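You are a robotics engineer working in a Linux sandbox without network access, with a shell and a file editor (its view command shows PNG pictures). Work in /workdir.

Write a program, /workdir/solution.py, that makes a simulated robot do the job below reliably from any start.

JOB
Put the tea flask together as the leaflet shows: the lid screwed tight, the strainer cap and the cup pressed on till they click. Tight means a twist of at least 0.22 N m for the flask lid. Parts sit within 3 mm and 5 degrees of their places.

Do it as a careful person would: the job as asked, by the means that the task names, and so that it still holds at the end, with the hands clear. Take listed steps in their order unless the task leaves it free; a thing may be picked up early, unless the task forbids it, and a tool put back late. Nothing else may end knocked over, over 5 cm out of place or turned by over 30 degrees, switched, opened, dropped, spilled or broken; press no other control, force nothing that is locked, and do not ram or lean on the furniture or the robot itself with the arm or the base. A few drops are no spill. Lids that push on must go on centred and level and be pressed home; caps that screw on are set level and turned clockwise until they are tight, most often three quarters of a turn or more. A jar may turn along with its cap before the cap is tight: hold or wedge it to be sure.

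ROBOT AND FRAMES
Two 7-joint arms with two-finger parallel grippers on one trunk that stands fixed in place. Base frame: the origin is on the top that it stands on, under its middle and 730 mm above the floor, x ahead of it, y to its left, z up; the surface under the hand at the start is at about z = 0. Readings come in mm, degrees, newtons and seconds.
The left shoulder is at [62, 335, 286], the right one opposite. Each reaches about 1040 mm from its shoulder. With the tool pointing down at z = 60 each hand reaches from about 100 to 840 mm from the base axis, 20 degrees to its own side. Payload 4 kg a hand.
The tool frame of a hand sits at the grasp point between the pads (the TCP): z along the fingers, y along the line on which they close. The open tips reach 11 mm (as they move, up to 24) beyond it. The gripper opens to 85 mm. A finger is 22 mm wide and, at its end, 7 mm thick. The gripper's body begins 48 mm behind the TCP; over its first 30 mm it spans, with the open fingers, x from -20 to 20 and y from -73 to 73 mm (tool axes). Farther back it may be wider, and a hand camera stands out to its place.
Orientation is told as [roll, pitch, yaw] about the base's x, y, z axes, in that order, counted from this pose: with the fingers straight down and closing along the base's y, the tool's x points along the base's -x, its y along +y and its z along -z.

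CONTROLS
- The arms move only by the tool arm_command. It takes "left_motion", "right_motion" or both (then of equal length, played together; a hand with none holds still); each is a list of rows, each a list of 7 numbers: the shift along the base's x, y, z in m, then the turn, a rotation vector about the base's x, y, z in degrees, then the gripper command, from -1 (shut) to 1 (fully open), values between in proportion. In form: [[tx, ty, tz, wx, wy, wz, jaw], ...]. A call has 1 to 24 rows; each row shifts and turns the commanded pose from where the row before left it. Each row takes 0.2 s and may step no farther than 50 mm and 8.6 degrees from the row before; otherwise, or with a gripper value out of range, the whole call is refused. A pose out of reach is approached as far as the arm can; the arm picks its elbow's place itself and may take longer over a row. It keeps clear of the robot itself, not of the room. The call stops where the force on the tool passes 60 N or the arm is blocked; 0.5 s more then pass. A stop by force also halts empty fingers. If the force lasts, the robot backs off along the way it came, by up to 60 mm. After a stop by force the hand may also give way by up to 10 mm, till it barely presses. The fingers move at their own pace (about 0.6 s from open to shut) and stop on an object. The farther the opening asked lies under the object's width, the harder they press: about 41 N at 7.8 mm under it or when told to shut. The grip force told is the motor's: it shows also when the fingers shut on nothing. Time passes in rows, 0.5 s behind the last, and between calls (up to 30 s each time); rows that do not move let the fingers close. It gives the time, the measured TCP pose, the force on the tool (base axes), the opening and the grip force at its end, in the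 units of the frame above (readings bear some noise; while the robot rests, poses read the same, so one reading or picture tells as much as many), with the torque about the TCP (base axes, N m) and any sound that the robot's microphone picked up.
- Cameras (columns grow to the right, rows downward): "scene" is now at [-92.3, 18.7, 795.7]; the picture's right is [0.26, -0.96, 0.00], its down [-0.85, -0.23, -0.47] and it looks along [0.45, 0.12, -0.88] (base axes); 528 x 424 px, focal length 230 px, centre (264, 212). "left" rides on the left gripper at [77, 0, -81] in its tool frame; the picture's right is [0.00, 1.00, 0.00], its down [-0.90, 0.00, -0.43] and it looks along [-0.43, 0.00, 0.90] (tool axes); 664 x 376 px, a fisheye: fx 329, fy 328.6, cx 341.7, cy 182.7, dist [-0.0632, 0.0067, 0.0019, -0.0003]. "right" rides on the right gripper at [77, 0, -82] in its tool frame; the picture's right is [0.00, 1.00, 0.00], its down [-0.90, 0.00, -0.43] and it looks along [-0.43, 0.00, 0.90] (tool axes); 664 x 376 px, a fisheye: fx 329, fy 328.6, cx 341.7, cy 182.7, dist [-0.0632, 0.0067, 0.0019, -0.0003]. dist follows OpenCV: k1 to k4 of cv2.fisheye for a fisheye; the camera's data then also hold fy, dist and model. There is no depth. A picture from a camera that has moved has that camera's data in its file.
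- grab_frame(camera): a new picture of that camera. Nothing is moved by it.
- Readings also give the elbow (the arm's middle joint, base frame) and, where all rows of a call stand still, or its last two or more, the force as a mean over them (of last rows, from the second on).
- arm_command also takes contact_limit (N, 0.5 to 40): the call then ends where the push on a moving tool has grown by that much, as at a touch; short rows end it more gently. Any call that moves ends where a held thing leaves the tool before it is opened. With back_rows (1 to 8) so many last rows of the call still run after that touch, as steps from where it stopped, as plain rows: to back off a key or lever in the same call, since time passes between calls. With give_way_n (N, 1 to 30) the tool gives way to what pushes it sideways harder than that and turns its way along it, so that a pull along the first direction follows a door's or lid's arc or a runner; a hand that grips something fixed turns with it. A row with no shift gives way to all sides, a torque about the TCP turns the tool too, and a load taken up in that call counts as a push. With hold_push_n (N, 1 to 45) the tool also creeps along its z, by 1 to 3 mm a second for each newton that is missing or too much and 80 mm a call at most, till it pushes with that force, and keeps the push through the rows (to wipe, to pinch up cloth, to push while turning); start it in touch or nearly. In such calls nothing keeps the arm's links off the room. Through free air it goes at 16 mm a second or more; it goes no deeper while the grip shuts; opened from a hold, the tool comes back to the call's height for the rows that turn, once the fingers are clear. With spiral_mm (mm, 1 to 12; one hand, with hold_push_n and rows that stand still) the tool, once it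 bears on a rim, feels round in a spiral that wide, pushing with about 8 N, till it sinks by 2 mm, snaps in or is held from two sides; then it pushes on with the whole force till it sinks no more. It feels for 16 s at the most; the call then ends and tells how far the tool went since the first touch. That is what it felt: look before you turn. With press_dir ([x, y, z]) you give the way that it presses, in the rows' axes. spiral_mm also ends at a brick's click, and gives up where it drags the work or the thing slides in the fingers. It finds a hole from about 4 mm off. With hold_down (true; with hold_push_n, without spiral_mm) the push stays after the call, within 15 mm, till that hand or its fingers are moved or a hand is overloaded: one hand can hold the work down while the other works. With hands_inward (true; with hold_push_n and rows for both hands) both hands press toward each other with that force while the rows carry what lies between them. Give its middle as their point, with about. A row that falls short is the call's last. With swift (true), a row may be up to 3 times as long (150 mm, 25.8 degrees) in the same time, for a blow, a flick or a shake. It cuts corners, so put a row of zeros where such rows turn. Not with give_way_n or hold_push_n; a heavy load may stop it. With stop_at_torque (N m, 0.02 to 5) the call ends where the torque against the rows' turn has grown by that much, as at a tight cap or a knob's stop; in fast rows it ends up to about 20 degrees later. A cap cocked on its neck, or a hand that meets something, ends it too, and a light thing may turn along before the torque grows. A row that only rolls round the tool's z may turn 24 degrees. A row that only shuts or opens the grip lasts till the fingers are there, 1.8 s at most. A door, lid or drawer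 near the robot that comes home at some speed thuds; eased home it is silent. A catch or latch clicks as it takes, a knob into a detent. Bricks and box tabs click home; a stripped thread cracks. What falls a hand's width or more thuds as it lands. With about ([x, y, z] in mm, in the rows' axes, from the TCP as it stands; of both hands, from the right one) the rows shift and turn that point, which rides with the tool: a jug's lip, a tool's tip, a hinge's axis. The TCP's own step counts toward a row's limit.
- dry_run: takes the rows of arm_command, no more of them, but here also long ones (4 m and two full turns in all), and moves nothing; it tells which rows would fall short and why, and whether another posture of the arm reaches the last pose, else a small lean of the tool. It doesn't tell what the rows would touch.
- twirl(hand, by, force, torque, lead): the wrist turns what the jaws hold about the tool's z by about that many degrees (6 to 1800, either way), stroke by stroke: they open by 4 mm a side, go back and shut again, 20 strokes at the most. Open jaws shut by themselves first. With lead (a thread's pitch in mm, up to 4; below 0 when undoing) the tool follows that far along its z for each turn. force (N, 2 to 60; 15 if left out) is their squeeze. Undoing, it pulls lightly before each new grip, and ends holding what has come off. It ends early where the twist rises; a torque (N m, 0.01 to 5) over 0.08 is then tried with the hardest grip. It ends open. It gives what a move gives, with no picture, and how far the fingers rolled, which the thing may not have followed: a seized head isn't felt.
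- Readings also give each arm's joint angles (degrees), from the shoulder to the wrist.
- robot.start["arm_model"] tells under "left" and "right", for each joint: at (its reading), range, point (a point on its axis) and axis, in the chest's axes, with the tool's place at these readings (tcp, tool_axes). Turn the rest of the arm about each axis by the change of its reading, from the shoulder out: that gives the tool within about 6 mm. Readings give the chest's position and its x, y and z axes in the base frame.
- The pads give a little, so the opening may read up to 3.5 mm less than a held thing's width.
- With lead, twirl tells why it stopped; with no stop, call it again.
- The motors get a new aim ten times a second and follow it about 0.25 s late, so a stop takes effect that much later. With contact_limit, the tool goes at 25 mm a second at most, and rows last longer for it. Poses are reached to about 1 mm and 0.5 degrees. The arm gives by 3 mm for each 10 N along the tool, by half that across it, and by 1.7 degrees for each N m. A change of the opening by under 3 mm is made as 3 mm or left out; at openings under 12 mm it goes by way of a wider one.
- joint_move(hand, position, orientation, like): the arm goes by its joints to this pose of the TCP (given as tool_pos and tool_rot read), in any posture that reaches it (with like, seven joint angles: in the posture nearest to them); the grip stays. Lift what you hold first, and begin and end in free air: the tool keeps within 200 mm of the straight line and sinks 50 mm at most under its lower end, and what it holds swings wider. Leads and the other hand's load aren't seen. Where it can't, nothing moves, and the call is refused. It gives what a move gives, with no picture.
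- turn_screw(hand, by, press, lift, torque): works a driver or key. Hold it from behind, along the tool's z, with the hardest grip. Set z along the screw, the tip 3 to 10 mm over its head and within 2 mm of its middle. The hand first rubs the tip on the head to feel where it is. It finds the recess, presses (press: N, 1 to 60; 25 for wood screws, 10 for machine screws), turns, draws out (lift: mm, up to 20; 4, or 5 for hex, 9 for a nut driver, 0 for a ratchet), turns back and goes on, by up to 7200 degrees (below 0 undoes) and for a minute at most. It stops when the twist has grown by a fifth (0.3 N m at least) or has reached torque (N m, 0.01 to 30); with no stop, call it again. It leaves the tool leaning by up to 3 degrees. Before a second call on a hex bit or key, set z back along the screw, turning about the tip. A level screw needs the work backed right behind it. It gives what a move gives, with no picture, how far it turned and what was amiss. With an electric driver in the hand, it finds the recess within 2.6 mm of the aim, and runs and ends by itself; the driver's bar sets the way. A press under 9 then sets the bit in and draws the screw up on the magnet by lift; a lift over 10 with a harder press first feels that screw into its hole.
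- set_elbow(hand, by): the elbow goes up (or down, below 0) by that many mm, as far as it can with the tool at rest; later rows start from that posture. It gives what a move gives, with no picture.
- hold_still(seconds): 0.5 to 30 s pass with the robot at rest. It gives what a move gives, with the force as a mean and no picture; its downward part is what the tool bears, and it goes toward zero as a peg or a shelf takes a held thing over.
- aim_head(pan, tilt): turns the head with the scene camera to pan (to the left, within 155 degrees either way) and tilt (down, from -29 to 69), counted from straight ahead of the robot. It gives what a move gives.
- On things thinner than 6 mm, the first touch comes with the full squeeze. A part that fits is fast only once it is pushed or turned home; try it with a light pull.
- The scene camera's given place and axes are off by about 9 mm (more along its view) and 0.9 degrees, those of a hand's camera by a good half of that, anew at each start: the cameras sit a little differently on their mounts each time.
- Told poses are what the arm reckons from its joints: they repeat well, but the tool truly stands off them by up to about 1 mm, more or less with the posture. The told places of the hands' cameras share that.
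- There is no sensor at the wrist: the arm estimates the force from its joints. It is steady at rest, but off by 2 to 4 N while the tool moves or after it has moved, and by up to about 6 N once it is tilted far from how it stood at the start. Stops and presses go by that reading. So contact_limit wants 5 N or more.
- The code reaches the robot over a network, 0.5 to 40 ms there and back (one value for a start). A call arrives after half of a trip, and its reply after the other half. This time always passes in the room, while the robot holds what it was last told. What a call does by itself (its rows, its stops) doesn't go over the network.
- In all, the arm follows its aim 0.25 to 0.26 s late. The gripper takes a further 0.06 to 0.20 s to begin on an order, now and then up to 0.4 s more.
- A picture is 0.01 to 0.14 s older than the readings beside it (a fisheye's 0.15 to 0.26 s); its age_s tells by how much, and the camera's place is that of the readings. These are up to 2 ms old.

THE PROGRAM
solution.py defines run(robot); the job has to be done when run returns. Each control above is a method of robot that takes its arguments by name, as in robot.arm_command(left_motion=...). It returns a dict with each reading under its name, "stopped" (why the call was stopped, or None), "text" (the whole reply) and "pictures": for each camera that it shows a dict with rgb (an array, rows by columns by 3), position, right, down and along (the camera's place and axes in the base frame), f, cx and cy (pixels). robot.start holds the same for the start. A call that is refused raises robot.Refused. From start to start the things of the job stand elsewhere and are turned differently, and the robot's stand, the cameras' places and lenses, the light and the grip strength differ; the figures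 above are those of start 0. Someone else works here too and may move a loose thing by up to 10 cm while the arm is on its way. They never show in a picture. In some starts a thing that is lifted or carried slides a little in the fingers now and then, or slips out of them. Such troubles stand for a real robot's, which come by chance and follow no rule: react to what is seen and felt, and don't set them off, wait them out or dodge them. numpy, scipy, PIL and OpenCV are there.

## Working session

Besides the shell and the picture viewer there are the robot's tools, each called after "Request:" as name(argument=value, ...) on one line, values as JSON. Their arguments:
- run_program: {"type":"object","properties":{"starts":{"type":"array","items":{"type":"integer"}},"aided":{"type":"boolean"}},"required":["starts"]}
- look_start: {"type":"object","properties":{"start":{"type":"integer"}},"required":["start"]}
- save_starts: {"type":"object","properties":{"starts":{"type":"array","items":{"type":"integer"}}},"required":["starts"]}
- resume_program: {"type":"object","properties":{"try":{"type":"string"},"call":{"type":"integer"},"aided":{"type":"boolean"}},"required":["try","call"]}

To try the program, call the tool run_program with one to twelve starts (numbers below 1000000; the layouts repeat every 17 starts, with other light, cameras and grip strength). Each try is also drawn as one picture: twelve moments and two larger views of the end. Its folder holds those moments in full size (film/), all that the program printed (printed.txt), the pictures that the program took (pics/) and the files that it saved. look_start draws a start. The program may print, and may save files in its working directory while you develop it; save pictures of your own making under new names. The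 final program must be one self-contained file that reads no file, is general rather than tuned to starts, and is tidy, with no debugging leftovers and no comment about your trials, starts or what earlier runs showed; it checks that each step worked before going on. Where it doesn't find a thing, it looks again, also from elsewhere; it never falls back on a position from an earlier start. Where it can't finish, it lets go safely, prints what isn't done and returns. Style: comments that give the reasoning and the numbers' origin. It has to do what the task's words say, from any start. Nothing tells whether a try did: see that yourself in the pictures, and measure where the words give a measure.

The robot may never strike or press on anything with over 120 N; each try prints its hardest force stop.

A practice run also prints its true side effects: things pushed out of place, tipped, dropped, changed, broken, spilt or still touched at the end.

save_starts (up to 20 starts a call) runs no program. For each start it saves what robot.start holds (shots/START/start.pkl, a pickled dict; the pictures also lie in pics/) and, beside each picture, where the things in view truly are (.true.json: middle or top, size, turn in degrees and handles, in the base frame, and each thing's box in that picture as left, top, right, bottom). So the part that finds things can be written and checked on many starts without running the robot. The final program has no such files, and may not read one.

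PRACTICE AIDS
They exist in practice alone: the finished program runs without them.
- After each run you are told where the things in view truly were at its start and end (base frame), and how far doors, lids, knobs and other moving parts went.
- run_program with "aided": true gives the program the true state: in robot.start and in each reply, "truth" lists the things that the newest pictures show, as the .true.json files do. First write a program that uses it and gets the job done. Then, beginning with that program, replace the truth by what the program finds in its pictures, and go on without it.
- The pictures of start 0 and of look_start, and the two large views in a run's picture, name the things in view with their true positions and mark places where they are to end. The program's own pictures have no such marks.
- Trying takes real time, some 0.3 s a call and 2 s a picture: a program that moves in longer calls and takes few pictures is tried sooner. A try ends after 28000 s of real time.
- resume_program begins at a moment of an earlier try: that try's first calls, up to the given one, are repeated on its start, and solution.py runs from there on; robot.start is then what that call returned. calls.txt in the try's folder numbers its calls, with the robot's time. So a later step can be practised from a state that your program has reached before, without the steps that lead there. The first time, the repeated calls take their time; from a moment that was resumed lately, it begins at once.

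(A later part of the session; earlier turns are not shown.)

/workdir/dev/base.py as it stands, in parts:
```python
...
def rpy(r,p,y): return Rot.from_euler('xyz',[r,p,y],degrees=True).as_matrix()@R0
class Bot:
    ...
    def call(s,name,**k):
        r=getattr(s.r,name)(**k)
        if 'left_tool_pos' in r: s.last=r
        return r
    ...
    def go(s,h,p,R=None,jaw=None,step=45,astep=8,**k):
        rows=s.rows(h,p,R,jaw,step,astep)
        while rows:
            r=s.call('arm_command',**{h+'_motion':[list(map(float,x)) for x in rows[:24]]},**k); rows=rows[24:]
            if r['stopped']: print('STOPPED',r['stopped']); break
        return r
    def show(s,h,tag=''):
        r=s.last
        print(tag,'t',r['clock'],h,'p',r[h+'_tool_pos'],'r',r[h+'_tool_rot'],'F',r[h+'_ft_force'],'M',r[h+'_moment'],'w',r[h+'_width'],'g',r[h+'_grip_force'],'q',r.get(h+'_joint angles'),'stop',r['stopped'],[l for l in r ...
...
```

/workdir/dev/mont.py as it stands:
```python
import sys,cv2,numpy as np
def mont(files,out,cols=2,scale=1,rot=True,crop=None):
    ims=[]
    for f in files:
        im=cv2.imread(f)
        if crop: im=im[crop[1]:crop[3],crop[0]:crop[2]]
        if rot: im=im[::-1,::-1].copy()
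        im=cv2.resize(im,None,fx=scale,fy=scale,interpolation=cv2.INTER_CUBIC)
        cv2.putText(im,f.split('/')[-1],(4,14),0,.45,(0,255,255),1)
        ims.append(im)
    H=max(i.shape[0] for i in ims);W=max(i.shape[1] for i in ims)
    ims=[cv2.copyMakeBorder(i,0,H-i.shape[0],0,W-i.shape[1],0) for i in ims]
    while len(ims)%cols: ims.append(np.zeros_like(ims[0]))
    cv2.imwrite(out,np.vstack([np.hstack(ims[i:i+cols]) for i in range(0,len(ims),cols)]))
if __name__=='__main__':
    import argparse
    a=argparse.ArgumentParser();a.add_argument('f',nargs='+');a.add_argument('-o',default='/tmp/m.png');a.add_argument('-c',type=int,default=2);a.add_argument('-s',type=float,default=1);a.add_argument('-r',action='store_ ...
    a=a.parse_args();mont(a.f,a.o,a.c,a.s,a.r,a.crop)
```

View /tmp/m2.png

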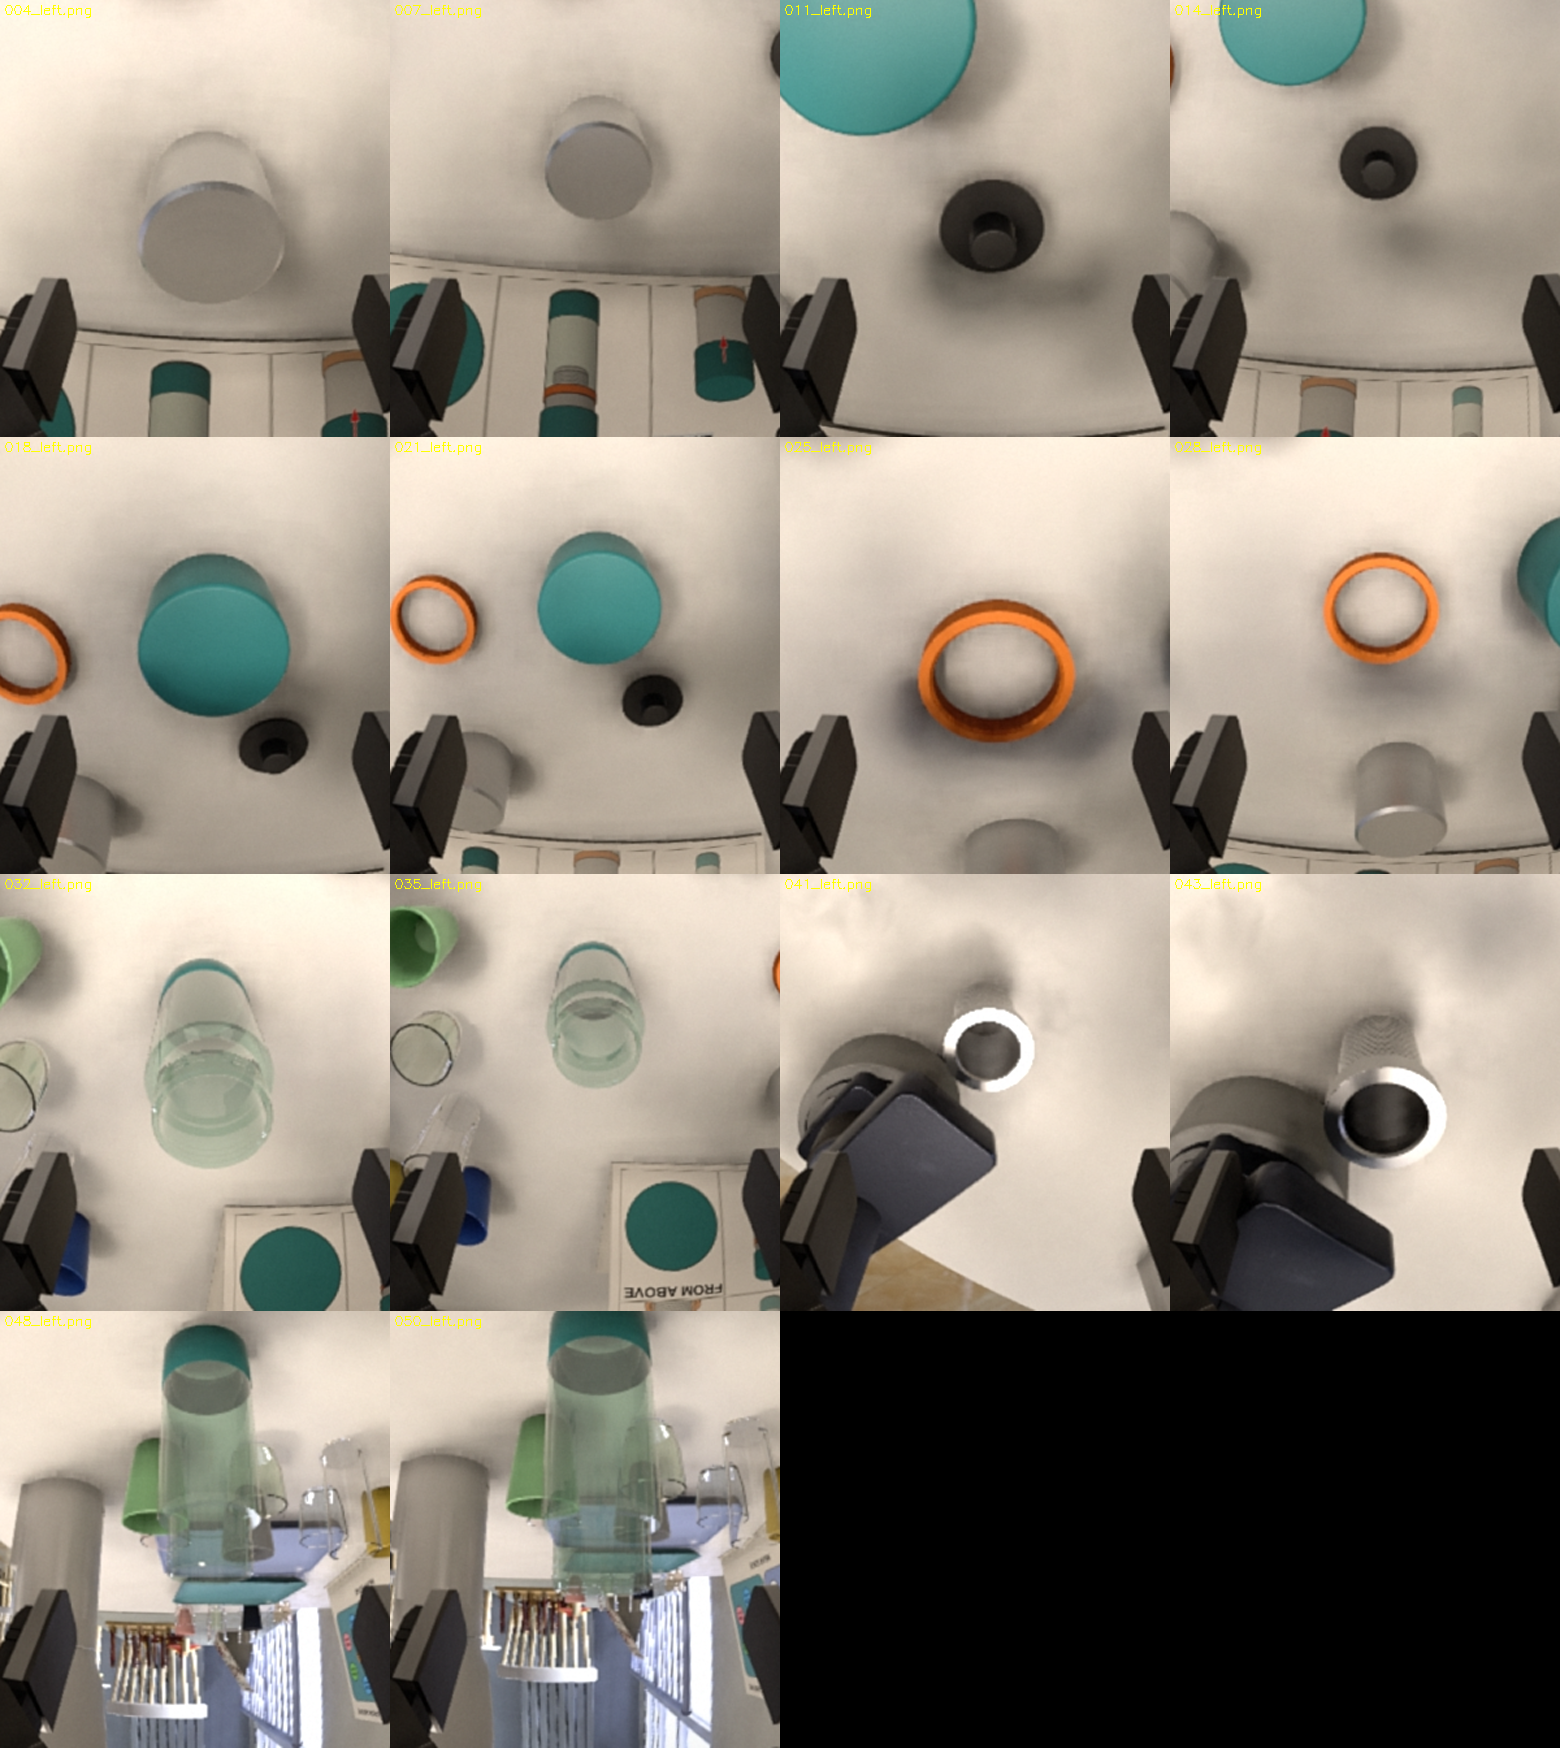

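```bash
cd /workdir; cat >> dev/base.py <<'E'
    def jawto(s,h,mm):
        s.jaw[h]=float(np.clip(mm/42.5-1,-1,1))
        return s.call('arm_command',**{h+'_motion':[[0,0,0,0,0,0,s.jaw[h]]]})
    def still(s,h,n=3,**k):
        return s.call('arm_command',**{h+'_motion':[[0,0,0,0,0,0,s.jaw[h]]]*n},**k)
    def pic(s,h): 
        r=s.call('grab_frame',camera=h); s.truth=r.get('truth'); return r
    def extra(s):
        print('   |',[l for l in s.last['text'].split('\n') if not l.startswith(('left','right','chest','head','clock'))])
def tip(w): return 11+(np.sqrt(57**2-(w/2-5.2)**2)-43)*13/14
def tr(r,names=('tea flask','seal ring','tea strainer','strainer cap','flask lid','flask cup')):
    t=r['truth']; t=t['things'] if isinstance(t,dict) else t
    return {x['name']:x for x in t if x['name'] in names}
def ptr(r,*names):
    for n,x in tr(r).items():
        if n in names: print('   T',{k:v for k,v in x.items() if k!='box'})
E
cat dev/base.py > solution.py; cat >> solution.py <<'E'
def run(robot):
    b=Bot(robot); h='right'
    T={n:np.array(x['centre']) for n,x in tr(robot.start).items()}
    b.go('left',[300,300,400])
    F=T['tea flask']; R=rpy(0,0,0)
    def at(p,z,**k): b.go(h,[p[0],p[1],z],R,**k)
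    p=T['seal ring']
    at(p,240); b.jawto(h,70); at(p,50); at(p,22,step=10); b.show(h,'over ring')
    for w in (58,54,51,48):
        b.jawto(h,w); b.show(h,f'jaw{w}'); b.pic(h)
    at(p,200); b.show(h); b.pic(h); at(F,200); at(F,178); b.show(h); ptr(b.pic(h),'seal ring','tea flask')
    at(F,130,step=5,contact_limit=6); b.show(h,'ring down'); b.extra(); ptr(b.pic(h),'seal ring','tea flask')
    b.jawto(h,70); at(F,260); ptr(b.pic(h),'seal ring','tea flask')
    p=T['tea strainer']
    at(p,260); at(p,100); at(p,57+tip(42),step=10); b.jawto(h,36); b.show(h,'strainer'); b.pic(h)
    at(p,260); at(F,260); at(F,235); ptr(b.pic(h),'tea strainer')
    at(F,160,step=5,contact_limit=6); b.show(h,'strainer down'); b.extra(); ptr(b.pic(h),'tea strainer','tea flask')
    b.jawto(h,60); at(F,220); ptr(b.pic(h),'tea strainer','tea flask')
    p=T['strainer cap']
    at(F,260); at(p,260); b.jawto(h,35); at(p,60); at(p,11+tip(15),step=10); b.jawto(h,0); b.show(h,'cap'); b.pic(h)
    at(p,220); at(F,220); at(F,200); ptr(b.pic(h),'strainer cap')
    at(F,160,step=5,contact_limit=6); b.show(h,'cap down'); b.extra(); ptr(b.pic(h),'strainer cap','tea strainer','tea flask')
    for f in (10,20,30,44):
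        b.still(h,8,hold_push_n=f); b.show(h,f'press {f}'); b.extra(); ptr(b.pic(h),'strainer cap')
    b.jawto(h,40); at(F,240); ptr(b.pic(h),'strainer cap','tea strainer','tea flask')
    p=T['flask lid']
    at(F,260); at(p,260); b.jawto(h,75); at(p,90); at(p,28+tip(51),step=10); b.jawto(h,0); b.show(h,'lid'); b.pic(h)
    at(p,260); at(F,260); at(F,225); ptr(b.pic(h),'flask lid')
    at(F,160,step=5,contact_limit=6); b.show(h,'lid down'); b.extra(); ptr(b.pic(h),'flask lid','tea flask')
    print(b.last['text'])
E
```

```text
(no output)
```

Request:
run_program(starts=[5], aided=true)

```text
start 5: the program ran to its end; ended at 78 s after 74 calls; force stops 0; side effects: tf lid is still touched; picture: runs/005_start5/film.png
truly, at the start (base frame, mm): tea flask middle [306.0, -59.0, 74.0], turned -139.0 degrees; seal ring middle [245.0, -158.0, 5.0], turned -135.0 degrees; tea strainer middle [390.0, 42.0, 33.0], turned -63.0 degrees; strainer cap middle [372.0, -162.0, 11.0], turned -115.0 degrees; flask lid middle [496.0, -46.0, 27.0], turned 65.0 degrees; flask cup middle [567.0, -193.0, 20.0], turned 114.0 degrees; flask leaflet middle [456.0, 218.0, 133.0], turned -2.0 degrees; guest cup middle [733.0, -126.0, 36.0], turned -159.0 degrees
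truly, at the end (base frame, mm): tea flask middle [306.0, -58.0, 74.0], turned -139.0 degrees; seal ring middle [306.0, -58.0, 125.0], turned -136.0 degrees; tea strainer middle [306.0, -58.0, 126.0], turned -64.0 degrees; strainer cap middle [306.0, -59.0, 164.0], turned -114.0 degrees; flask lid middle [306.0, -58.0, 165.0], turned 65.0 degrees; flask cup middle [567.0, -193.0, 20.0], turned 114.0 degrees; flask leaflet middle [456.0, 218.0, 133.0], turned -2.0 degrees; cracked propeller middle [-65.0, -170.0, 16.0], turned 20.0 degrees
 148.0]}
   T {'name': 'tea strainer', 'centre': [307.0, -58.0, 126.0], 'size': [42.0, 42.0, 65.0], 'yaw': -65.0, 'tilt': 0, 'foot_top_z': [93.0, 158.0]}
   T {'name': 'strainer cap', 'centre': [307.0, -58.0, 164.0], 'size': [39.0, 39.0, 21.0], 'yaw': -114.0, 'tilt': 0, 'foot_top_z': [153.0, 174.0]}
lid t 70.5 right p [496.0, -46.8, 48.0] r [-0.1, 0.0, 0.0] F [0.3, 0.8, 0.1] M [0.02, -0.21, 0.04] w 51.2 g 45.3 q [11.2, 52.3, -38.3, 89.1, 38.4, 52.4, 117.2] stop None []
   T {'name': 'flask lid', 'centre': [306.0, -58.0, 204.0], 'size': [51.0, 51.0, 53.0], 'yaw': 65.0, 'tilt': 0, 'foot_top_z': [177.0, 231.0]}
STOPPED stopped in row 10 (right hand): the force on the tool changed by as much as was asked; the commanded pose now lies on the row's line, as far along as the tool got
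lid down t 78.0 right p [306.1, -58.6, 185.9] r [0.3, 0.0, 0.1] F [0.1, -0.2, 0.9] M [0.12, -0.07, 0.05] w 51.2 g 45.8 q [9.6, 24.5, -50.9, 110.6, 22.8, 55.4, 108.8] stop stopped in row 10 (right hand): the force on the tool changed by as much as was asked; the commanded pose now lies on the row's line, as far along as the tool got []
   | ["stopped in row 10 (right hand): the force on the tool changed by as much as was asked; the commanded pose now lies on the row's line, as far along as the tool got"]
   T {'name': 'tea flask', 'centre': [306.0, -58.0, 74.0], 'size': [53.0, 53.0, 148.0], 'yaw': -139.0, 'tilt': 0, 'foot_top_z': [0.0, 148.0]}
   T {'name': 'flask lid', 'centre': [306.0, -58.0, 165.0], 'size': [51.0, 51.0, 53.0], 'yaw': 65.0, 'tilt': 0, 'foot_top_z': [138.0, 191.0]}
clock: 78.0
left_tool_pos: [300.6, 299.7, 399.8]
left_tool_rot: [0.0, -0.1, -0.1]
left_ft_force: [-0.2, 0.5, -0.8]
left_moment: [-0.11, -0.02, -0.02]
left_width: 85.1
left_grip_force: 0.0
left_joint angles: [6.3, -9.9, -0.4, 98.2, -0.1, 91.5, 173.4]
left_elbow: [-11.1, 343.0, 700.0]
right_tool_pos: [306.1, -58.6, 185.9]
right_tool_rot: [0.3, 0.0, 0.1]
right_ft_force: [0.1, -0.2, 0.9]
right_moment: [0.12, -0.07, 0.05]
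right_width: 51.2
right_grip_force: 45.8
right_joint angles: [9.6, 24.5, -50.9, 110.6, 22.8, 55.4, 108.8]
right_elbow: [229.0, -309.0, 671.2]
right joints allow a turn about the tool's z of: [360.0, -120.0]
chest position: [0.0, -0.1, 285.8]
chest axes: [[1.0, 0.0, 0.0], [0.0, 1.0, 0.0], [0.0, 0.0, 1.0]]
head pan, tilt: [-29.4, 65.9]
stopped in row 10 (right hand): the force on the tool changed by as much as was asked; the commanded pose now lies on the row's line, as far along as the tool got
```

```bash
cd /workdir; sed -e 's/q \[.*\] stop/stop/' -e 's/stopped in row.*asked; the commanded pose now lies on the row.s line, as far along as the tool got/CONTACT/' runs/005_start5/printed.txt | head -64 | cut -c1-330; P=runs/005_start5/pics;  python3 dev/mont.py $(ls $P/*right.png | tail -n +2) -s 1 -c 5 --crop 190 110 490 376 -o /tmp/m2.png
```

```text
over ring t 8.1 right p [244.9, -158.2, 22.0] r [0.0, 0.0, -0.1] F [0.7, -0.3, 0.9] M [-0.06, -0.05, 0.03] w 70.3 g 0.1 stop None []
jaw58 t 9.0 right p [244.9, -158.2, 22.1] r [0.0, 0.0, 0.0] F [0.8, -0.3, 0.9] M [-0.07, -0.03, 0.03] w 58.4 g 0.0 stop None []
jaw54 t 10.0 right p [244.9, -158.3, 22.0] r [0.0, 0.0, 0.0] F [0.8, -0.4, 0.9] M [-0.05, -0.03, 0.03] w 54.5 g 0.0 stop None []
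jaw51 t 11.3 right p [244.8, -158.3, 22.2] r [0.0, 0.0, 0.0] F [0.7, -0.4, 1.1] M [-0.05, -0.04, 0.03] w 54.1 g 18.1 stop None []
jaw48 t 12.3 right p [244.8, -158.3, 22.2] r [0.0, 0.0, 0.0] F [0.4, -0.4, 1.5] M [-0.05, -0.07, 0.03] w 54.1 g 26.9 stop None []
 t 13.9 right p [245.1, -158.2, 199.9] r [0.0, -0.2, -0.1] F [0.0, 0.0, -0.7] M [0.15, -0.13, -0.15] w 54.1 g 26.8 stop None []
 t 15.9 right p [306.4, -59.8, 179.0] r [0.2, 0.2, 0.0] F [-0.2, 1.0, 0.2] M [0.15, -0.13, 0.01] w 54.1 g 26.3 stop None []
   T {'name': 'tea flask', 'centre': [306.0, -59.0, 74.0], 'size': [53.0, 53.0, 148.0], 'yaw': -139.0, 'tilt': 0, 'foot_top_z': [0.0, 148.0]}
   T {'name': 'seal ring', 'centre': [307.0, -60.0, 162.0], 'size': [54.0, 54.0, 10.0], 'yaw': -135.0, 'tilt': 0, 'foot_top_z': [157.0, 167.0]}
STOPPED CONTACT
ring down t 18.3 right p [306.0, -58.9, 141.8] r [0.2, 0.2, 0.0] F [-0.4, -0.2, 1.0] M [0.04, -0.11, 0.12] w 54.1 g 26.5 stop CONTACT []
   | ["CONTACT"]
   T {'name': 'tea flask', 'centre': [306.0, -59.0, 74.0], 'size': [53.0, 53.0, 148.0], 'yaw': -139.0, 'tilt': 0, 'foot_top_z': [0.0, 148.0]}
   T {'name': 'seal ring', 'centre': [306.0, -59.0, 125.0], 'size': [54.0, 54.0, 10.0], 'yaw': -135.0, 'tilt': 0, 'foot_top_z': [120.0, 130.0]}
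   T {'name': 'tea flask', 'centre': [306.0, -59.0, 74.0], 'size': [53.0, 53.0, 148.0], 'yaw': -139.0, 'tilt': 0, 'foot_top_z': [0.0, 148.0]}
   T {'name': 'seal ring', 'centre': [306.0, -59.0, 125.0], 'size': [54.0, 54.0, 10.0], 'yaw': -135.0, 'tilt': 0, 'foot_top_z': [120.0, 130.0]}
strainer t 25.9 right p [390.1, 41.5, 78.2] r [0.2, -0.2, 0.4] F [0.8, -0.1, 0.0] M [0.06, 0.11, -0.09] w 41.9 g 26.7 stop None []
   T {'name': 'tea strainer', 'centre': [305.0, -58.0, 189.0], 'size': [42.0, 42.0, 65.0], 'yaw': -63.0, 'tilt': 0, 'foot_top_z': [156.0, 222.0]}
STOPPED CONTACT
strainer down t 34.4 right p [306.8, -59.1, 171.5] r [0.1, -0.1, 0.0] F [-0.9, 0.7, 1.3] M [0.08, -0.22, 0.02] w 41.9 g 27.1 stop CONTACT []
   | ["CONTACT"]
   T {'name': 'tea flask', 'centre': [306.0, -59.0, 74.0], 'size': [53.0, 53.0, 148.0], 'yaw': -139.0, 'tilt': 0, 'foot_top_z': [0.0, 148.0]}
   T {'name': 'tea strainer', 'centre': [307.0, -59.0, 126.0], 'size': [42.0, 42.0, 65.0], 'yaw': -63.0, 'tilt': 0, 'foot_top_z': [93.0, 158.0]}
   T {'name': 'tea flask', 'centre': [306.0, -59.0, 74.0], 'size': [53.0, 53.0, 148.0], 'yaw': -139.0, 'tilt': 0, 'foot_top_z': [0.0, 148.0]}
   T {'name': 'tea strainer', 'centre': [307.0, -59.0, 126.0], 'size': [42.0, 42.0, 65.0], 'yaw': -63.0, 'tilt': 0, 'foot_top_z': [93.0, 158.0]}
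cap t 44.9 right p [372.6, -161.5, 34.8] r [0.0, 0.1, 0.1] F [0.2, 0.4, 1.1] M [0.0, -0.05, 0.02] w 15.8 g 45.9 stop None []
   T {'name': 'strainer cap', 'centre': [305.0, -59.0, 175.0], 'size': [39.0, 39.0, 21.0], 'yaw': -115.0, 'tilt': 0, 'foot_top_z': [165.0, 186.0]}
STOPPED CONTACT
cap down t 49.8 right p [307.0, -59.7, 189.2] r [0.1, 0.2, 0.0] F [0.0, -0.4, 1.5] M [0.05, -0.25, -0.03] w 15.8 g 45.5 stop CONTACT []
   | ["CONTACT"]
   T {'name': 'tea flask', 'centre': [306.0, -59.0, 74.0], 'size': [53.0, 53.0, 148.0], 'yaw': -139.0, 'tilt': 0, 'foot_top_z': [0.0, 148.0]}
   T {'name': 'tea strainer', 'centre': [306.0, -59.0, 126.0], 'size': [42.0, 42.0, 65.0], 'yaw': -65.0, 'tilt': 0, 'foot_top_z': [93.0, 158.0]}
   T {'name': 'strainer cap', 'centre': [306.0, -59.0, 165.0], 'size': [39.0, 39.0, 21.0], 'yaw': -115.0, 'tilt': 0, 'foot_top_z': [154.0, 176.0]}
press 10 t 52.0 right p [307.2, -58.9, 189.0] r [0.1, 0.1, 0.0] F [-0.7, -1.0, 10.2] M [-0.07, -0.2, -0.04] w 15.8 g 45.8 stop None []
   | []
   T {'name': 'strainer cap', 'centre': [306.0, -59.0, 165.0], 'size': [39.0, 39.0, 21.0], 'yaw': -115.0, 'tilt': 0, 'foot_top_z': [154.0, 175.0]}
press 20 t 54.1 right p [307.5, -58.6, 188.8] r [0.1, 0.0, 0.0] F [-1.4, -2.7, 19.8] M [-0.05, -0.12, -0.04] w 15.8 g 45.8 stop None []
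   | []
   T {'name': 'strainer cap', 'centre': [307.0, -59.0, 165.0], 'size': [39.0, 39.0, 21.0], 'yaw': -115.0, 'tilt': 0, 'foot_top_z': [154.0, 175.0]}
press 30 t 56.3 right p [307.7, -57.9, 187.5] r [0.2, -0.3, -0.1] F [-1.7, -4.1, 30.0] M [-0.09, -0.27, -0.04] w 15.8 g 46.0 stop None ['heard: snap']
   | ['heard: snap']
   T {'name': 'strainer cap', 'centre': [307.0, -58.0, 164.0], 'size': [39.0, 39.0, 21.0], 'yaw': -115.0, 'tilt': 0, 'foot_top_z': [153.0, 174.0]}
press 44 t 58.5 right p [308.0, -57.5, 185.2] r [0.2, -0.4, -0.1] F [-0.9, -5.5, 43.0] M [-0.16, 0.0, -0.09] w 15.8 g 45.4 stop None []
   | []
   T {'name': 'strainer cap', 'centre': [307.0, -57.0, 164.0], 'size': [39.0, 39.0, 21.0], 'yaw': -114.0, 'tilt': 0, 'foot_top_z': [153.0, 174.0]}
   T {'name': 'tea flask', 'centre': [306.0, -58.0, 74.0], 'size': [53.0, 53.0, 148.0], 'yaw': -139.0, 'tilt': 0, 'foot_top_z': [0.0, 148.0]}
   T {'name': 'tea strainer', 'centre': [307.0, -58.0, 126.0], 'size': [42.0, 42.0, 65.0], 'yaw': -65.0, 'tilt': 0, 'foot_top_z': [93.0, 158.0]}
   T {'name': 'strainer cap', 'centre': [307.0, -58.0, 164.0], 'size': [39.0, 39.0, 21.0], 'yaw': -114.0, 'tilt': 0, 'foot_top_z': [153.0, 174.0]}
lid t 70.5 right p [496.0, -46.8, 48.0] r [-0.1, 0.0, 0.0] F [0.3, 0.8, 0.1] M [0.02, -0.21, 0.04] w 51.2 g 45.3 stop None []
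   T {'name': 'flask lid', 'centre': [306.0, -58.0, 204.0], 'size': [51.0, 51.0, 53.0], 'yaw': 65.0, 'tilt': 0, 'foot_top_z': [177.0, 231.0]}
STOPPED CONTACT
lid down t 78.0 right p [306.1, -58.6, 185.9] r [0.3, 0.0, 0.1] F [0.1, -0.2, 0.9] M [0.12, -0.07, 0.05] w 51.2 g 45.8 stop CONTACT []
   | ["CONTACT"]
   T {'name': 'tea flask', 'centre': [306.0, -58.0, 74.0], 'size': [53.0, 53.0, 148.0], 'yaw': -139.0, 'tilt': 0, 'foot_top_z': [0.0, 148.0]}
   T {'name': 'flask lid', 'centre': [306.0, -58.0, 165.0], 'size': [51.0, 51.0, 53.0], 'yaw': 65.0, 'tilt': 0, 'foot_top_z': [138.0, 191.0]}
clock: 78.0
left_tool_pos: [300.6, 299.7, 399.8]
left_tool_rot: [0.0, -0.1, -0.1]
left_ft_force: [-0.2, 0.5, -0.8]
left_moment: [-0.11, -0.02, -0.02]
left_width: 85.1
left_grip_force: 0.0
left_joint angles: [6.3, -9.9, -0.4, 98.2, -0.1, 91.5, 173.4]
left_elbow: [-11.1, 343.0, 700.0]
```

View /tmp/m2.png

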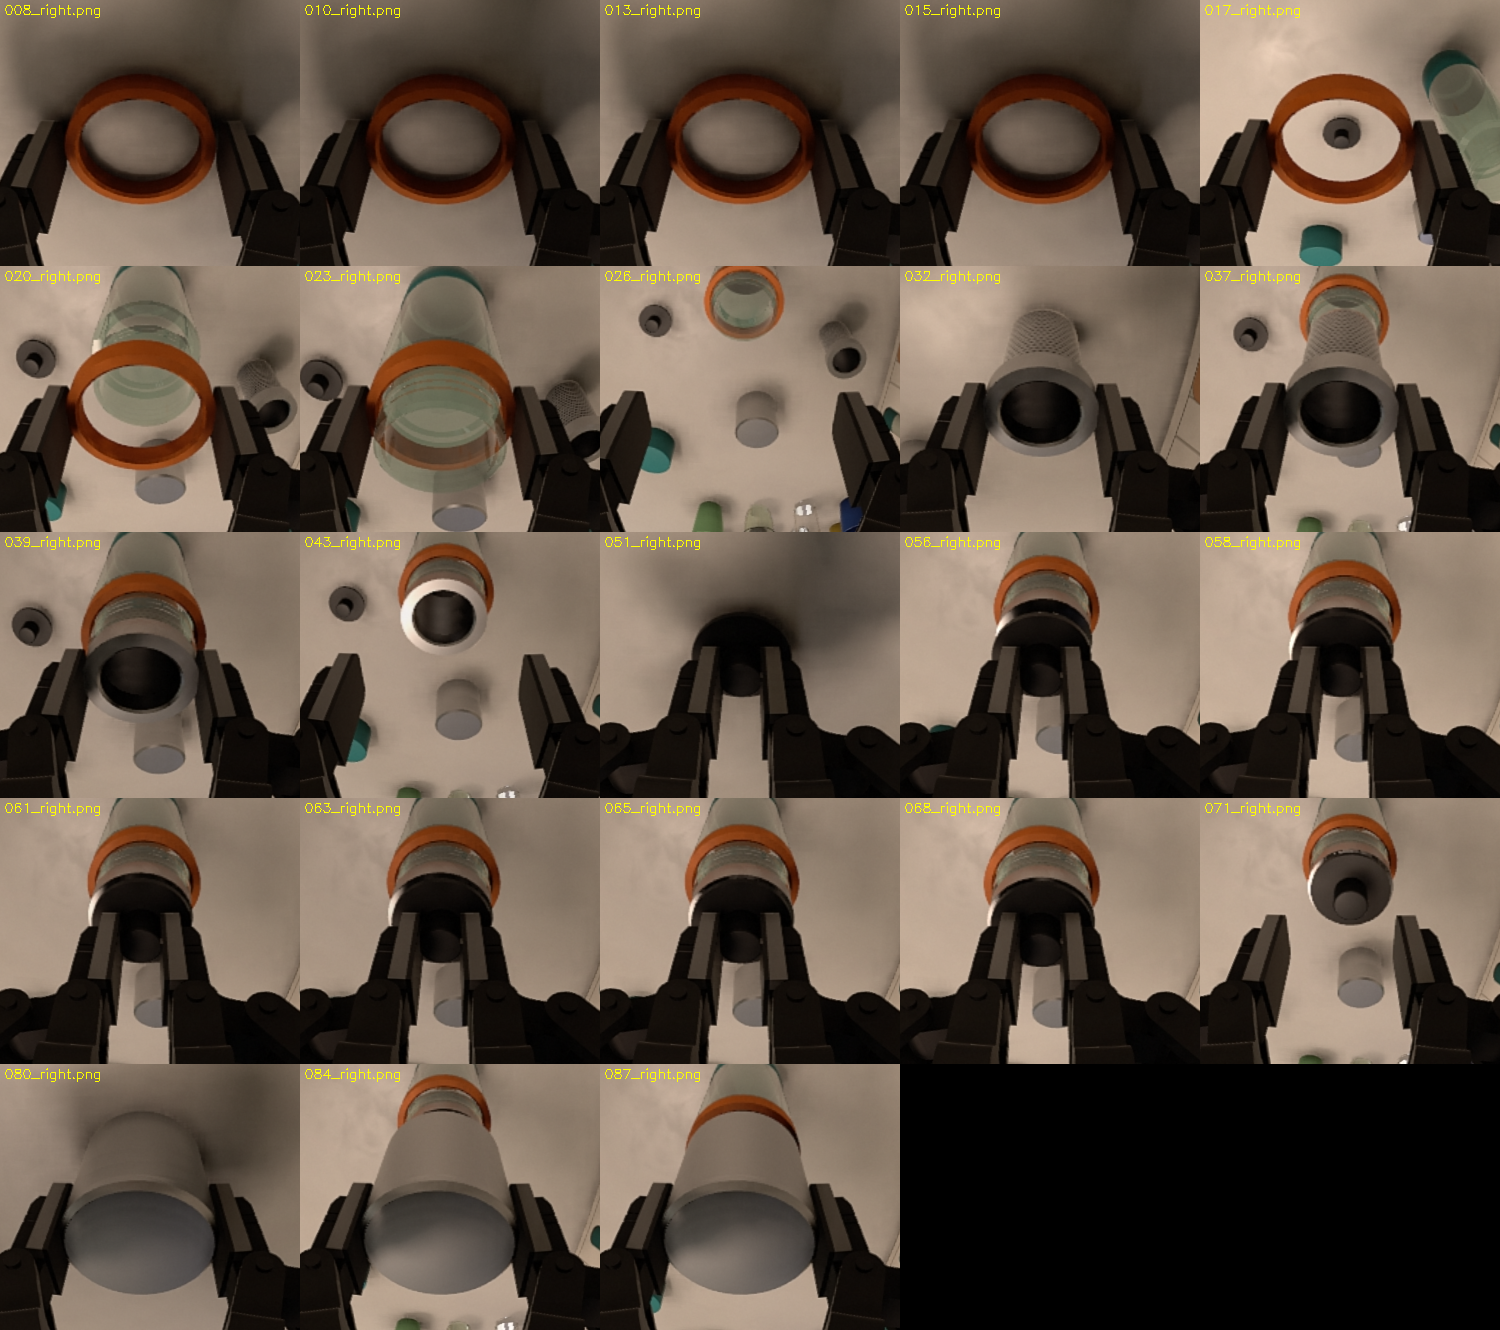

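```bash
cd /workdir; cat dev/base.py > solution.py; cat >> solution.py <<'E'
def run(robot):
    b=Bot(robot); h='right'
    b.last=robot.hold_still(seconds=0.5)
    b.jaw[h]=-1
    def rep(tag):
        r=b.last; t=tr(b.pic(h))
        print(tag,r[h+'_tool_pos'],r[h+'_tool_rot'],'F',r[h+'_ft_force'],'M',r[h+'_moment'],'q7',r[h+'_joint angles'][6],[(n[-5:],t[n]['centre'],t[n]['yaw'],t[n]['tilt']) for n in ('tea flask','flask lid') if n in t],[l[:60] for l in r['text'].split('\n') if not l.startswith(('left','right','chest','head','clock'))])
    b.still(h,5,hold_push_n=10); rep('push')
    for k in range(3):
        for i in range(6):
            b.call('arm_command',right_motion=[[0,0,0,0,0,-10,-1]]*3,hold_push_n=10); rep(f'turn{k}.{i}')
        b.jawto(h,66); rep('open')
        b.call('arm_command',right_motion=[[0,0,0,0,0,20,b.jaw[h]]]*9); b.jawto(h,0); rep('regrip')
E
```

```text
(no output)
```

Request:
resume_program(try="runs/005_start5", call=74, aided=true)

```text
start 5: the program ran to its end; ended at 124 s after 54 calls; force stops 0; side effects: tf lid is still touched; picture: runs/006_start5/film.png
truly, at the start (base frame, mm): tea flask middle [306.0, -59.0, 74.0], turned -139.0 degrees; seal ring middle [245.0, -158.0, 5.0], turned -135.0 degrees; tea strainer middle [390.0, 42.0, 33.0], turned -63.0 degrees; strainer cap middle [372.0, -162.0, 11.0], turned -115.0 degrees; flask lid middle [496.0, -46.0, 27.0], turned 65.0 degrees; flask cup middle [567.0, -193.0, 20.0], turned 114.0 degrees; flask leaflet middle [456.0, 218.0, 133.0], turned -2.0 degrees; guest cup middle [733.0, -126.0, 36.0], turned -159.0 degrees
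truly, at the end (base frame, mm): tea flask middle [308.0, -59.0, 74.0], turned -148.0 degrees; seal ring middle [308.0, -59.0, 125.0], turned -145.0 degrees; tea strainer middle [308.0, -59.0, 126.0], turned -74.0 degrees; strainer cap middle [308.0, -59.0, 164.0], turned -123.0 degrees; flask lid middle [308.0, -59.0, 159.0], turned -115.0 degrees; flask cup middle [567.0, -193.0, 20.0], turned 114.0 degrees; flask leaflet middle [456.0, 218.0, 133.0], turned -2.0 degrees; cracked propeller middle [-65.0, -170.0, 16.0], turned 20.0 degrees
.0, 162.0], 155.0, 0)] []
turn1.3 [306.5, -57.5, 177.7] [-0.2, 0.3, -119.6] F [0.6, 0.0, 10.4] M [0.2, 0.1, -0.02] q7 -22.6 [('flask', [307.0, -58.0, 74.0], -145.0, 0), ('k lid', [307.0, -58.0, 161.0], 125.0, 0)] []
turn1.4 [306.9, -57.4, 177.2] [-0.3, 0.2, -150.0] F [1.4, -0.3, 9.2] M [0.4, 0.12, -0.14] q7 -46.0 [('flask', [307.0, -58.0, 74.0], -145.0, 0), ('k lid', [307.0, -57.0, 161.0], 95.0, 0)] []
turn1.5 [307.1, -57.7, 176.8] [-0.2, 0.2, -179.8] F [1.3, -0.2, 8.1] M [0.13, -0.11, -0.07] q7 -69.9 [('flask', [307.0, -58.0, 74.0], -145.0, 0), ('k lid', [307.0, -57.0, 161.0], 65.0, 0)] []
open [307.0, -57.7, 176.8] [-0.2, 0.2, -179.8] F [0.7, -0.2, -0.4] M [-0.03, -0.03, -0.09] q7 -69.8 [('flask', [307.0, -58.0, 74.0], -145.0, 0), ('k lid', [307.0, -58.0, 161.0], 65.0, 0)] []
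regrip [306.1, -58.9, 172.9] [0.1, 0.2, 0.2] F [0.6, 0.9, 0.3] M [-0.02, -0.01, -0.13] q7 66.1 [('flask', [307.0, -58.0, 74.0], -145.0, 0), ('k lid', [307.0, -59.0, 161.0], 65.0, 0)] []
turn2.0 [306.7, -57.9, 172.5] [-0.1, 0.1, -29.8] F [0.6, 2.0, 8.9] M [-0.11, 0.12, -0.11] q7 40.3 [('flask', [308.0, -58.0, 74.0], -146.0, 0), ('k lid', [308.0, -58.0, 160.0], 35.0, 0)] []
turn2.1 [307.1, -57.6, 172.1] [-0.1, 0.1, -59.9] F [-0.3, 0.2, 11.5] M [-0.04, 0.14, 0.13] q7 15.3 [('flask', [308.0, -58.0, 74.0], -146.0, 0), ('k lid', [308.0, -58.0, 160.0], 5.0, 0)] []
turn2.2 [306.9, -57.7, 172.1] [0.1, 0.3, -89.8] F [1.1, 2.0, 12.0] M [-0.14, 0.08, -0.09] q7 -9.0 [('flask', [308.0, -58.0, 74.0], -147.0, 0), ('k lid', [307.0, -59.0, 160.0], -25.0, 0)] []
turn2.3 [307.5, -57.9, 171.6] [-0.1, 0.3, -119.9] F [0.7, 1.2, 9.2] M [-0.02, -0.11, -0.12] q7 -32.3 [('flask', [308.0, -58.0, 74.0], -147.0, 0), ('k lid', [307.0, -58.0, 159.0], -55.0, 0)] []
turn2.4 [307.6, -57.9, 171.3] [0.0, 0.3, -150.0] F [1.4, 0.5, 9.7] M [0.01, -0.29, 0.09] q7 -55.3 [('flask', [308.0, -58.0, 74.0], -148.0, 0), ('k lid', [307.0, -58.0, 159.0], -85.0, 0)] []
turn2.5 [307.8, -58.3, 170.9] [-0.1, 0.4, -179.8] F [1.1, -0.8, 9.6] M [0.11, -0.33, 0.01] q7 -78.1 [('flask', [308.0, -58.0, 74.0], -148.0, 0), ('k lid', [307.0, -58.0, 159.0], -115.0, 0)] []
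open [308.4, -58.3, 170.8] [-0.1, 0.2, -179.9] F [-1.0, 0.0, 0.7] M [0.13, -0.25, -0.02] q7 -77.9 [('flask', [308.0, -58.0, 74.0], -148.0, 0), ('k lid', [308.0, -58.0, 159.0], -115.0, 0)] []
regrip [306.4, -59.1, 167.0] [-0.1, 0.3, 0.1] F [-0.2, -1.3, 1.1] M [0.18, -0.14, -0.01] q7 66.5 [('flask', [308.0, -59.0, 74.0], -148.0, 0), ('k lid', [308.0, -59.0, 159.0], -115.0, 0)] []
```

```bash
cd /workdir; tail -3 runs/006_start5/calls.txt; head -3 runs/006_start5/calls.txt; head -9 runs/006_start5/printed.txt | cut -c1-250; sed -i 's/for k in range(3)/for k in range(2)/' solution.py
```

```text
126 121.8 s arm_command
127 123.7 s arm_command
128 123.7 s grab_frame
1 2.5 s arm_command
2 4.2 s arm_command
3 5.3 s arm_command
push [306.5, -58.2, 185.8] [0.2, 0.1, 0.1] F [-1.5, -0.2, 9.8] M [-0.05, 0.05, -0.03] q7 108.7 [('flask', [306.0, -58.0, 74.0], -139.0, 0), ('k lid', [306.0, -58.0, 165.0], 65.0, 0)] []
turn0.0 [306.4, -58.3, 185.5] [0.0, 0.1, -29.8] F [-1.6, 0.5, 8.3] M [0.1, -0.1, 0.08] q7 83.5 [('flask', [306.0, -58.0, 74.0], -139.0, 0), ('k lid', [306.0, -58.0, 164.0], 35.0, 0)] []
turn0.1 [305.9, -58.4, 185.2] [-0.1, 0.0, -59.7] F [-1.0, 0.3, 8.4] M [-0.07, -0.09, 0.04] q7 57.5 [('flask', [306.0, -58.0, 74.0], -139.0, 0), ('k lid', [306.0, -58.0, 164.0], 5.0, 0)] []
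turn0.2 [305.8, -58.5, 184.8] [-0.1, 0.3, -89.8] F [-1.5, -0.4, 10.0] M [0.04, -0.01, 0.05] q7 31.3 [('flask', [306.0, -57.0, 74.0], -140.0, 0), ('k lid', [306.0, -58.0, 164.0], -25.0, 0)] []
turn0.3 [305.7, -58.1, 184.5] [-0.1, 0.2, -119.6] F [-2.4, -0.8, 10.6] M [0.28, -0.05, -0.22] q7 4.4 [('flask', [306.0, -57.0, 74.0], -140.0, 0), ('k lid', [306.0, -57.0, 163.0], -55.0, 0)] []
turn0.4 [305.6, -57.7, 184.1] [-0.1, 0.2, -150.0] F [-2.8, 0.3, 9.4] M [-0.05, -0.22, 0.04] q7 -23.4 [('flask', [306.0, -57.0, 74.0], -141.0, 0), ('k lid', [307.0, -57.0, 163.0], -85.0, 0)] []
turn0.5 [306.8, -57.0, 183.8] [-0.1, 0.0, -179.9] F [-1.3, 0.5, 11.4] M [0.13, 0.05, -0.03] q7 -50.6 [('flask', [307.0, -57.0, 74.0], -142.0, 0), ('k lid', [308.0, -57.0, 163.0], -115.0, 0)] []
open [306.6, -57.1, 183.8] [-0.1, 0.0, -179.9] F [0.6, -0.7, 1.1] M [0.16, 0.0, -0.05] q7 -50.7 [('flask', [307.0, -57.0, 74.0], -142.0, 0), ('k lid', [307.0, -57.0, 163.0], -115.0, 0)] []
regrip [306.3, -59.0, 179.5] [0.2, 0.1, 0.1] F [-0.4, 0.2, 0.8] M [-0.04, -0.3, 0.0] q7 71.9 [('flask', [307.0, -58.0, 74.0], -142.0, 1), ('k lid', [307.0, -59.0, 163.0], -115.0, 1)] []
```

Request:
resume_program(try="runs/006_start5", call=128, aided=true)

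```text
start 5: the program ran to its end; ended at 155 s after 37 calls; force stops 0; side effects: tf lid is still touched; picture: runs/007_start5/film.png
truly, at the start (base frame, mm): tea flask middle [306.0, -59.0, 74.0], turned -139.0 degrees; seal ring middle [245.0, -158.0, 5.0], turned -135.0 degrees; tea strainer middle [390.0, 42.0, 33.0], turned -63.0 degrees; strainer cap middle [372.0, -162.0, 11.0], turned -115.0 degrees; flask lid middle [496.0, -46.0, 27.0], turned 65.0 degrees; flask cup middle [567.0, -193.0, 20.0], turned 114.0 degrees; flask leaflet middle [456.0, 218.0, 133.0], turned -2.0 degrees; guest cup middle [733.0, -126.0, 36.0], turned -159.0 degrees
truly, at the end (base frame, mm): tea flask middle [306.0, -59.0, 74.0], turned 45.0 degrees; seal ring middle [306.0, -59.0, 125.0], turned 48.0 degrees; tea strainer middle [306.0, -59.0, 126.0], turned 120.0 degrees; flask lid middle [306.0, -59.0, 157.0], turned -114.0 degrees; flask cup middle [567.0, -193.0, 20.0], turned 114.0 degrees; flask leaflet middle [456.0, 218.0, 133.0], turned -2.0 degrees; cracked propeller middle [-65.0, -170.0, 16.0], turned 20.0 degrees; guest cup middle [733.0, -126.0, 36.0], turned -159.0 degrees
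[307.0, -59.0, 158.0], 155.0, 0)] []
turn0.3 [307.4, -57.8, 165.5] [0.1, 0.4, -119.7] F [1.5, 0.7, 9.8] M [-0.05, -0.14, 0.01] q7 -32.0 [('flask', [308.0, -59.0, 74.0], -149.0, 0), ('k lid', [307.0, -59.0, 157.0], 125.0, 0)] []
turn0.4 [307.7, -58.3, 165.2] [0.1, 0.4, -149.9] F [2.3, -0.3, 10.3] M [0.11, 0.07, 0.01] q7 -55.0 [('flask', [307.0, -59.0, 74.0], -150.0, 0), ('k lid', [307.0, -59.0, 157.0], 95.0, 0)] []
turn0.5 [308.1, -59.0, 164.7] [0.0, 0.3, -179.9] F [1.6, -0.9, 9.9] M [-0.01, -0.3, -0.11] q7 -77.7 [('flask', [307.0, -59.0, 74.0], -150.0, 0), ('k lid', [307.0, -59.0, 157.0], 65.0, 0)] []
open [308.3, -59.1, 164.7] [0.0, 0.3, -179.9] F [-0.4, 0.0, 0.9] M [0.2, -0.31, -0.11] q7 -77.6 [('flask', [308.0, -59.0, 74.0], -150.0, 0), ('k lid', [308.0, -59.0, 157.0], 65.0, 0)] []
regrip [306.5, -59.1, 161.4] [0.2, 0.3, 0.2] F [-0.7, -1.0, 1.7] M [0.16, -0.07, -0.18] q7 65.2 [('flask', [308.0, -59.0, 74.0], -150.0, 0), ('k lid', [308.0, -59.0, 157.0], 65.0, 0)] []
turn1.0 [307.2, -57.6, 161.1] [0.5, 0.0, -30.1] F [2.3, 1.7, 9.1] M [-0.04, -0.24, 0.1] q7 38.6 [('flask', [309.0, -58.0, 74.0], -167.0, 0), ('k lid', [308.0, -58.0, 157.0], 35.0, 0)] []
turn1.1 [306.2, -57.3, 160.9] [0.2, 0.1, -59.7] F [-0.6, -2.2, 11.7] M [0.11, -0.07, 0.17] q7 13.5 [('flask', [307.0, -58.0, 74.0], 164.0, 0), ('k lid', [307.0, -58.0, 156.0], 5.0, 0)] []
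turn1.2 [306.2, -57.3, 160.7] [0.0, 0.2, -89.7] F [-0.3, 0.1, 10.0] M [0.18, -0.1, -0.08] q7 -11.0 [('flask', [306.0, -58.0, 74.0], 135.0, 0), ('k lid', [307.0, -58.0, 157.0], -25.0, 0)] []
turn1.3 [306.7, -57.8, 160.2] [-0.1, 0.2, -119.7] F [-1.4, -1.1, 9.7] M [0.12, -0.01, 0.11] q7 -34.6 [('flask', [306.0, -59.0, 74.0], 105.0, 0), ('k lid', [307.0, -59.0, 156.0], -55.0, 0)] []
turn1.4 [307.1, -57.4, 159.9] [-0.2, 0.2, -149.6] F [-0.1, 1.4, 9.9] M [-0.06, -0.02, -0.03] q7 -57.4 [('flask', [307.0, -58.0, 74.0], 75.0, 0), ('k lid', [307.0, -58.0, 157.0], -84.0, 0)] []
turn1.5 [306.9, -57.9, 159.7] [0.1, 0.2, -179.8] F [0.1, -1.9, 10.3] M [0.25, -0.12, -0.02] q7 -80.6 [('flask', [306.0, -58.0, 74.0], 45.0, 0), ('k lid', [306.0, -58.0, 157.0], -114.0, 0)] []
open [306.8, -58.0, 159.7] [0.1, 0.2, -179.8] F [0.1, -0.5, 0.5] M [0.23, -0.12, -0.09] q7 -80.5 [('flask', [306.0, -58.0, 74.0], 45.0, 0), ('k lid', [306.0, -58.0, 157.0], -114.0, 0)] []
regrip [306.3, -59.3, 155.7] [-0.2, 0.0, 0.2] F [-0.5, 0.2, 0.8] M [-0.06, -0.09, -0.04] q7 65.6 [('flask', [306.0, -59.0, 74.0], 45.0, 0), ('k lid', [306.0, -59.0, 157.0], -114.0, 0)] []
```

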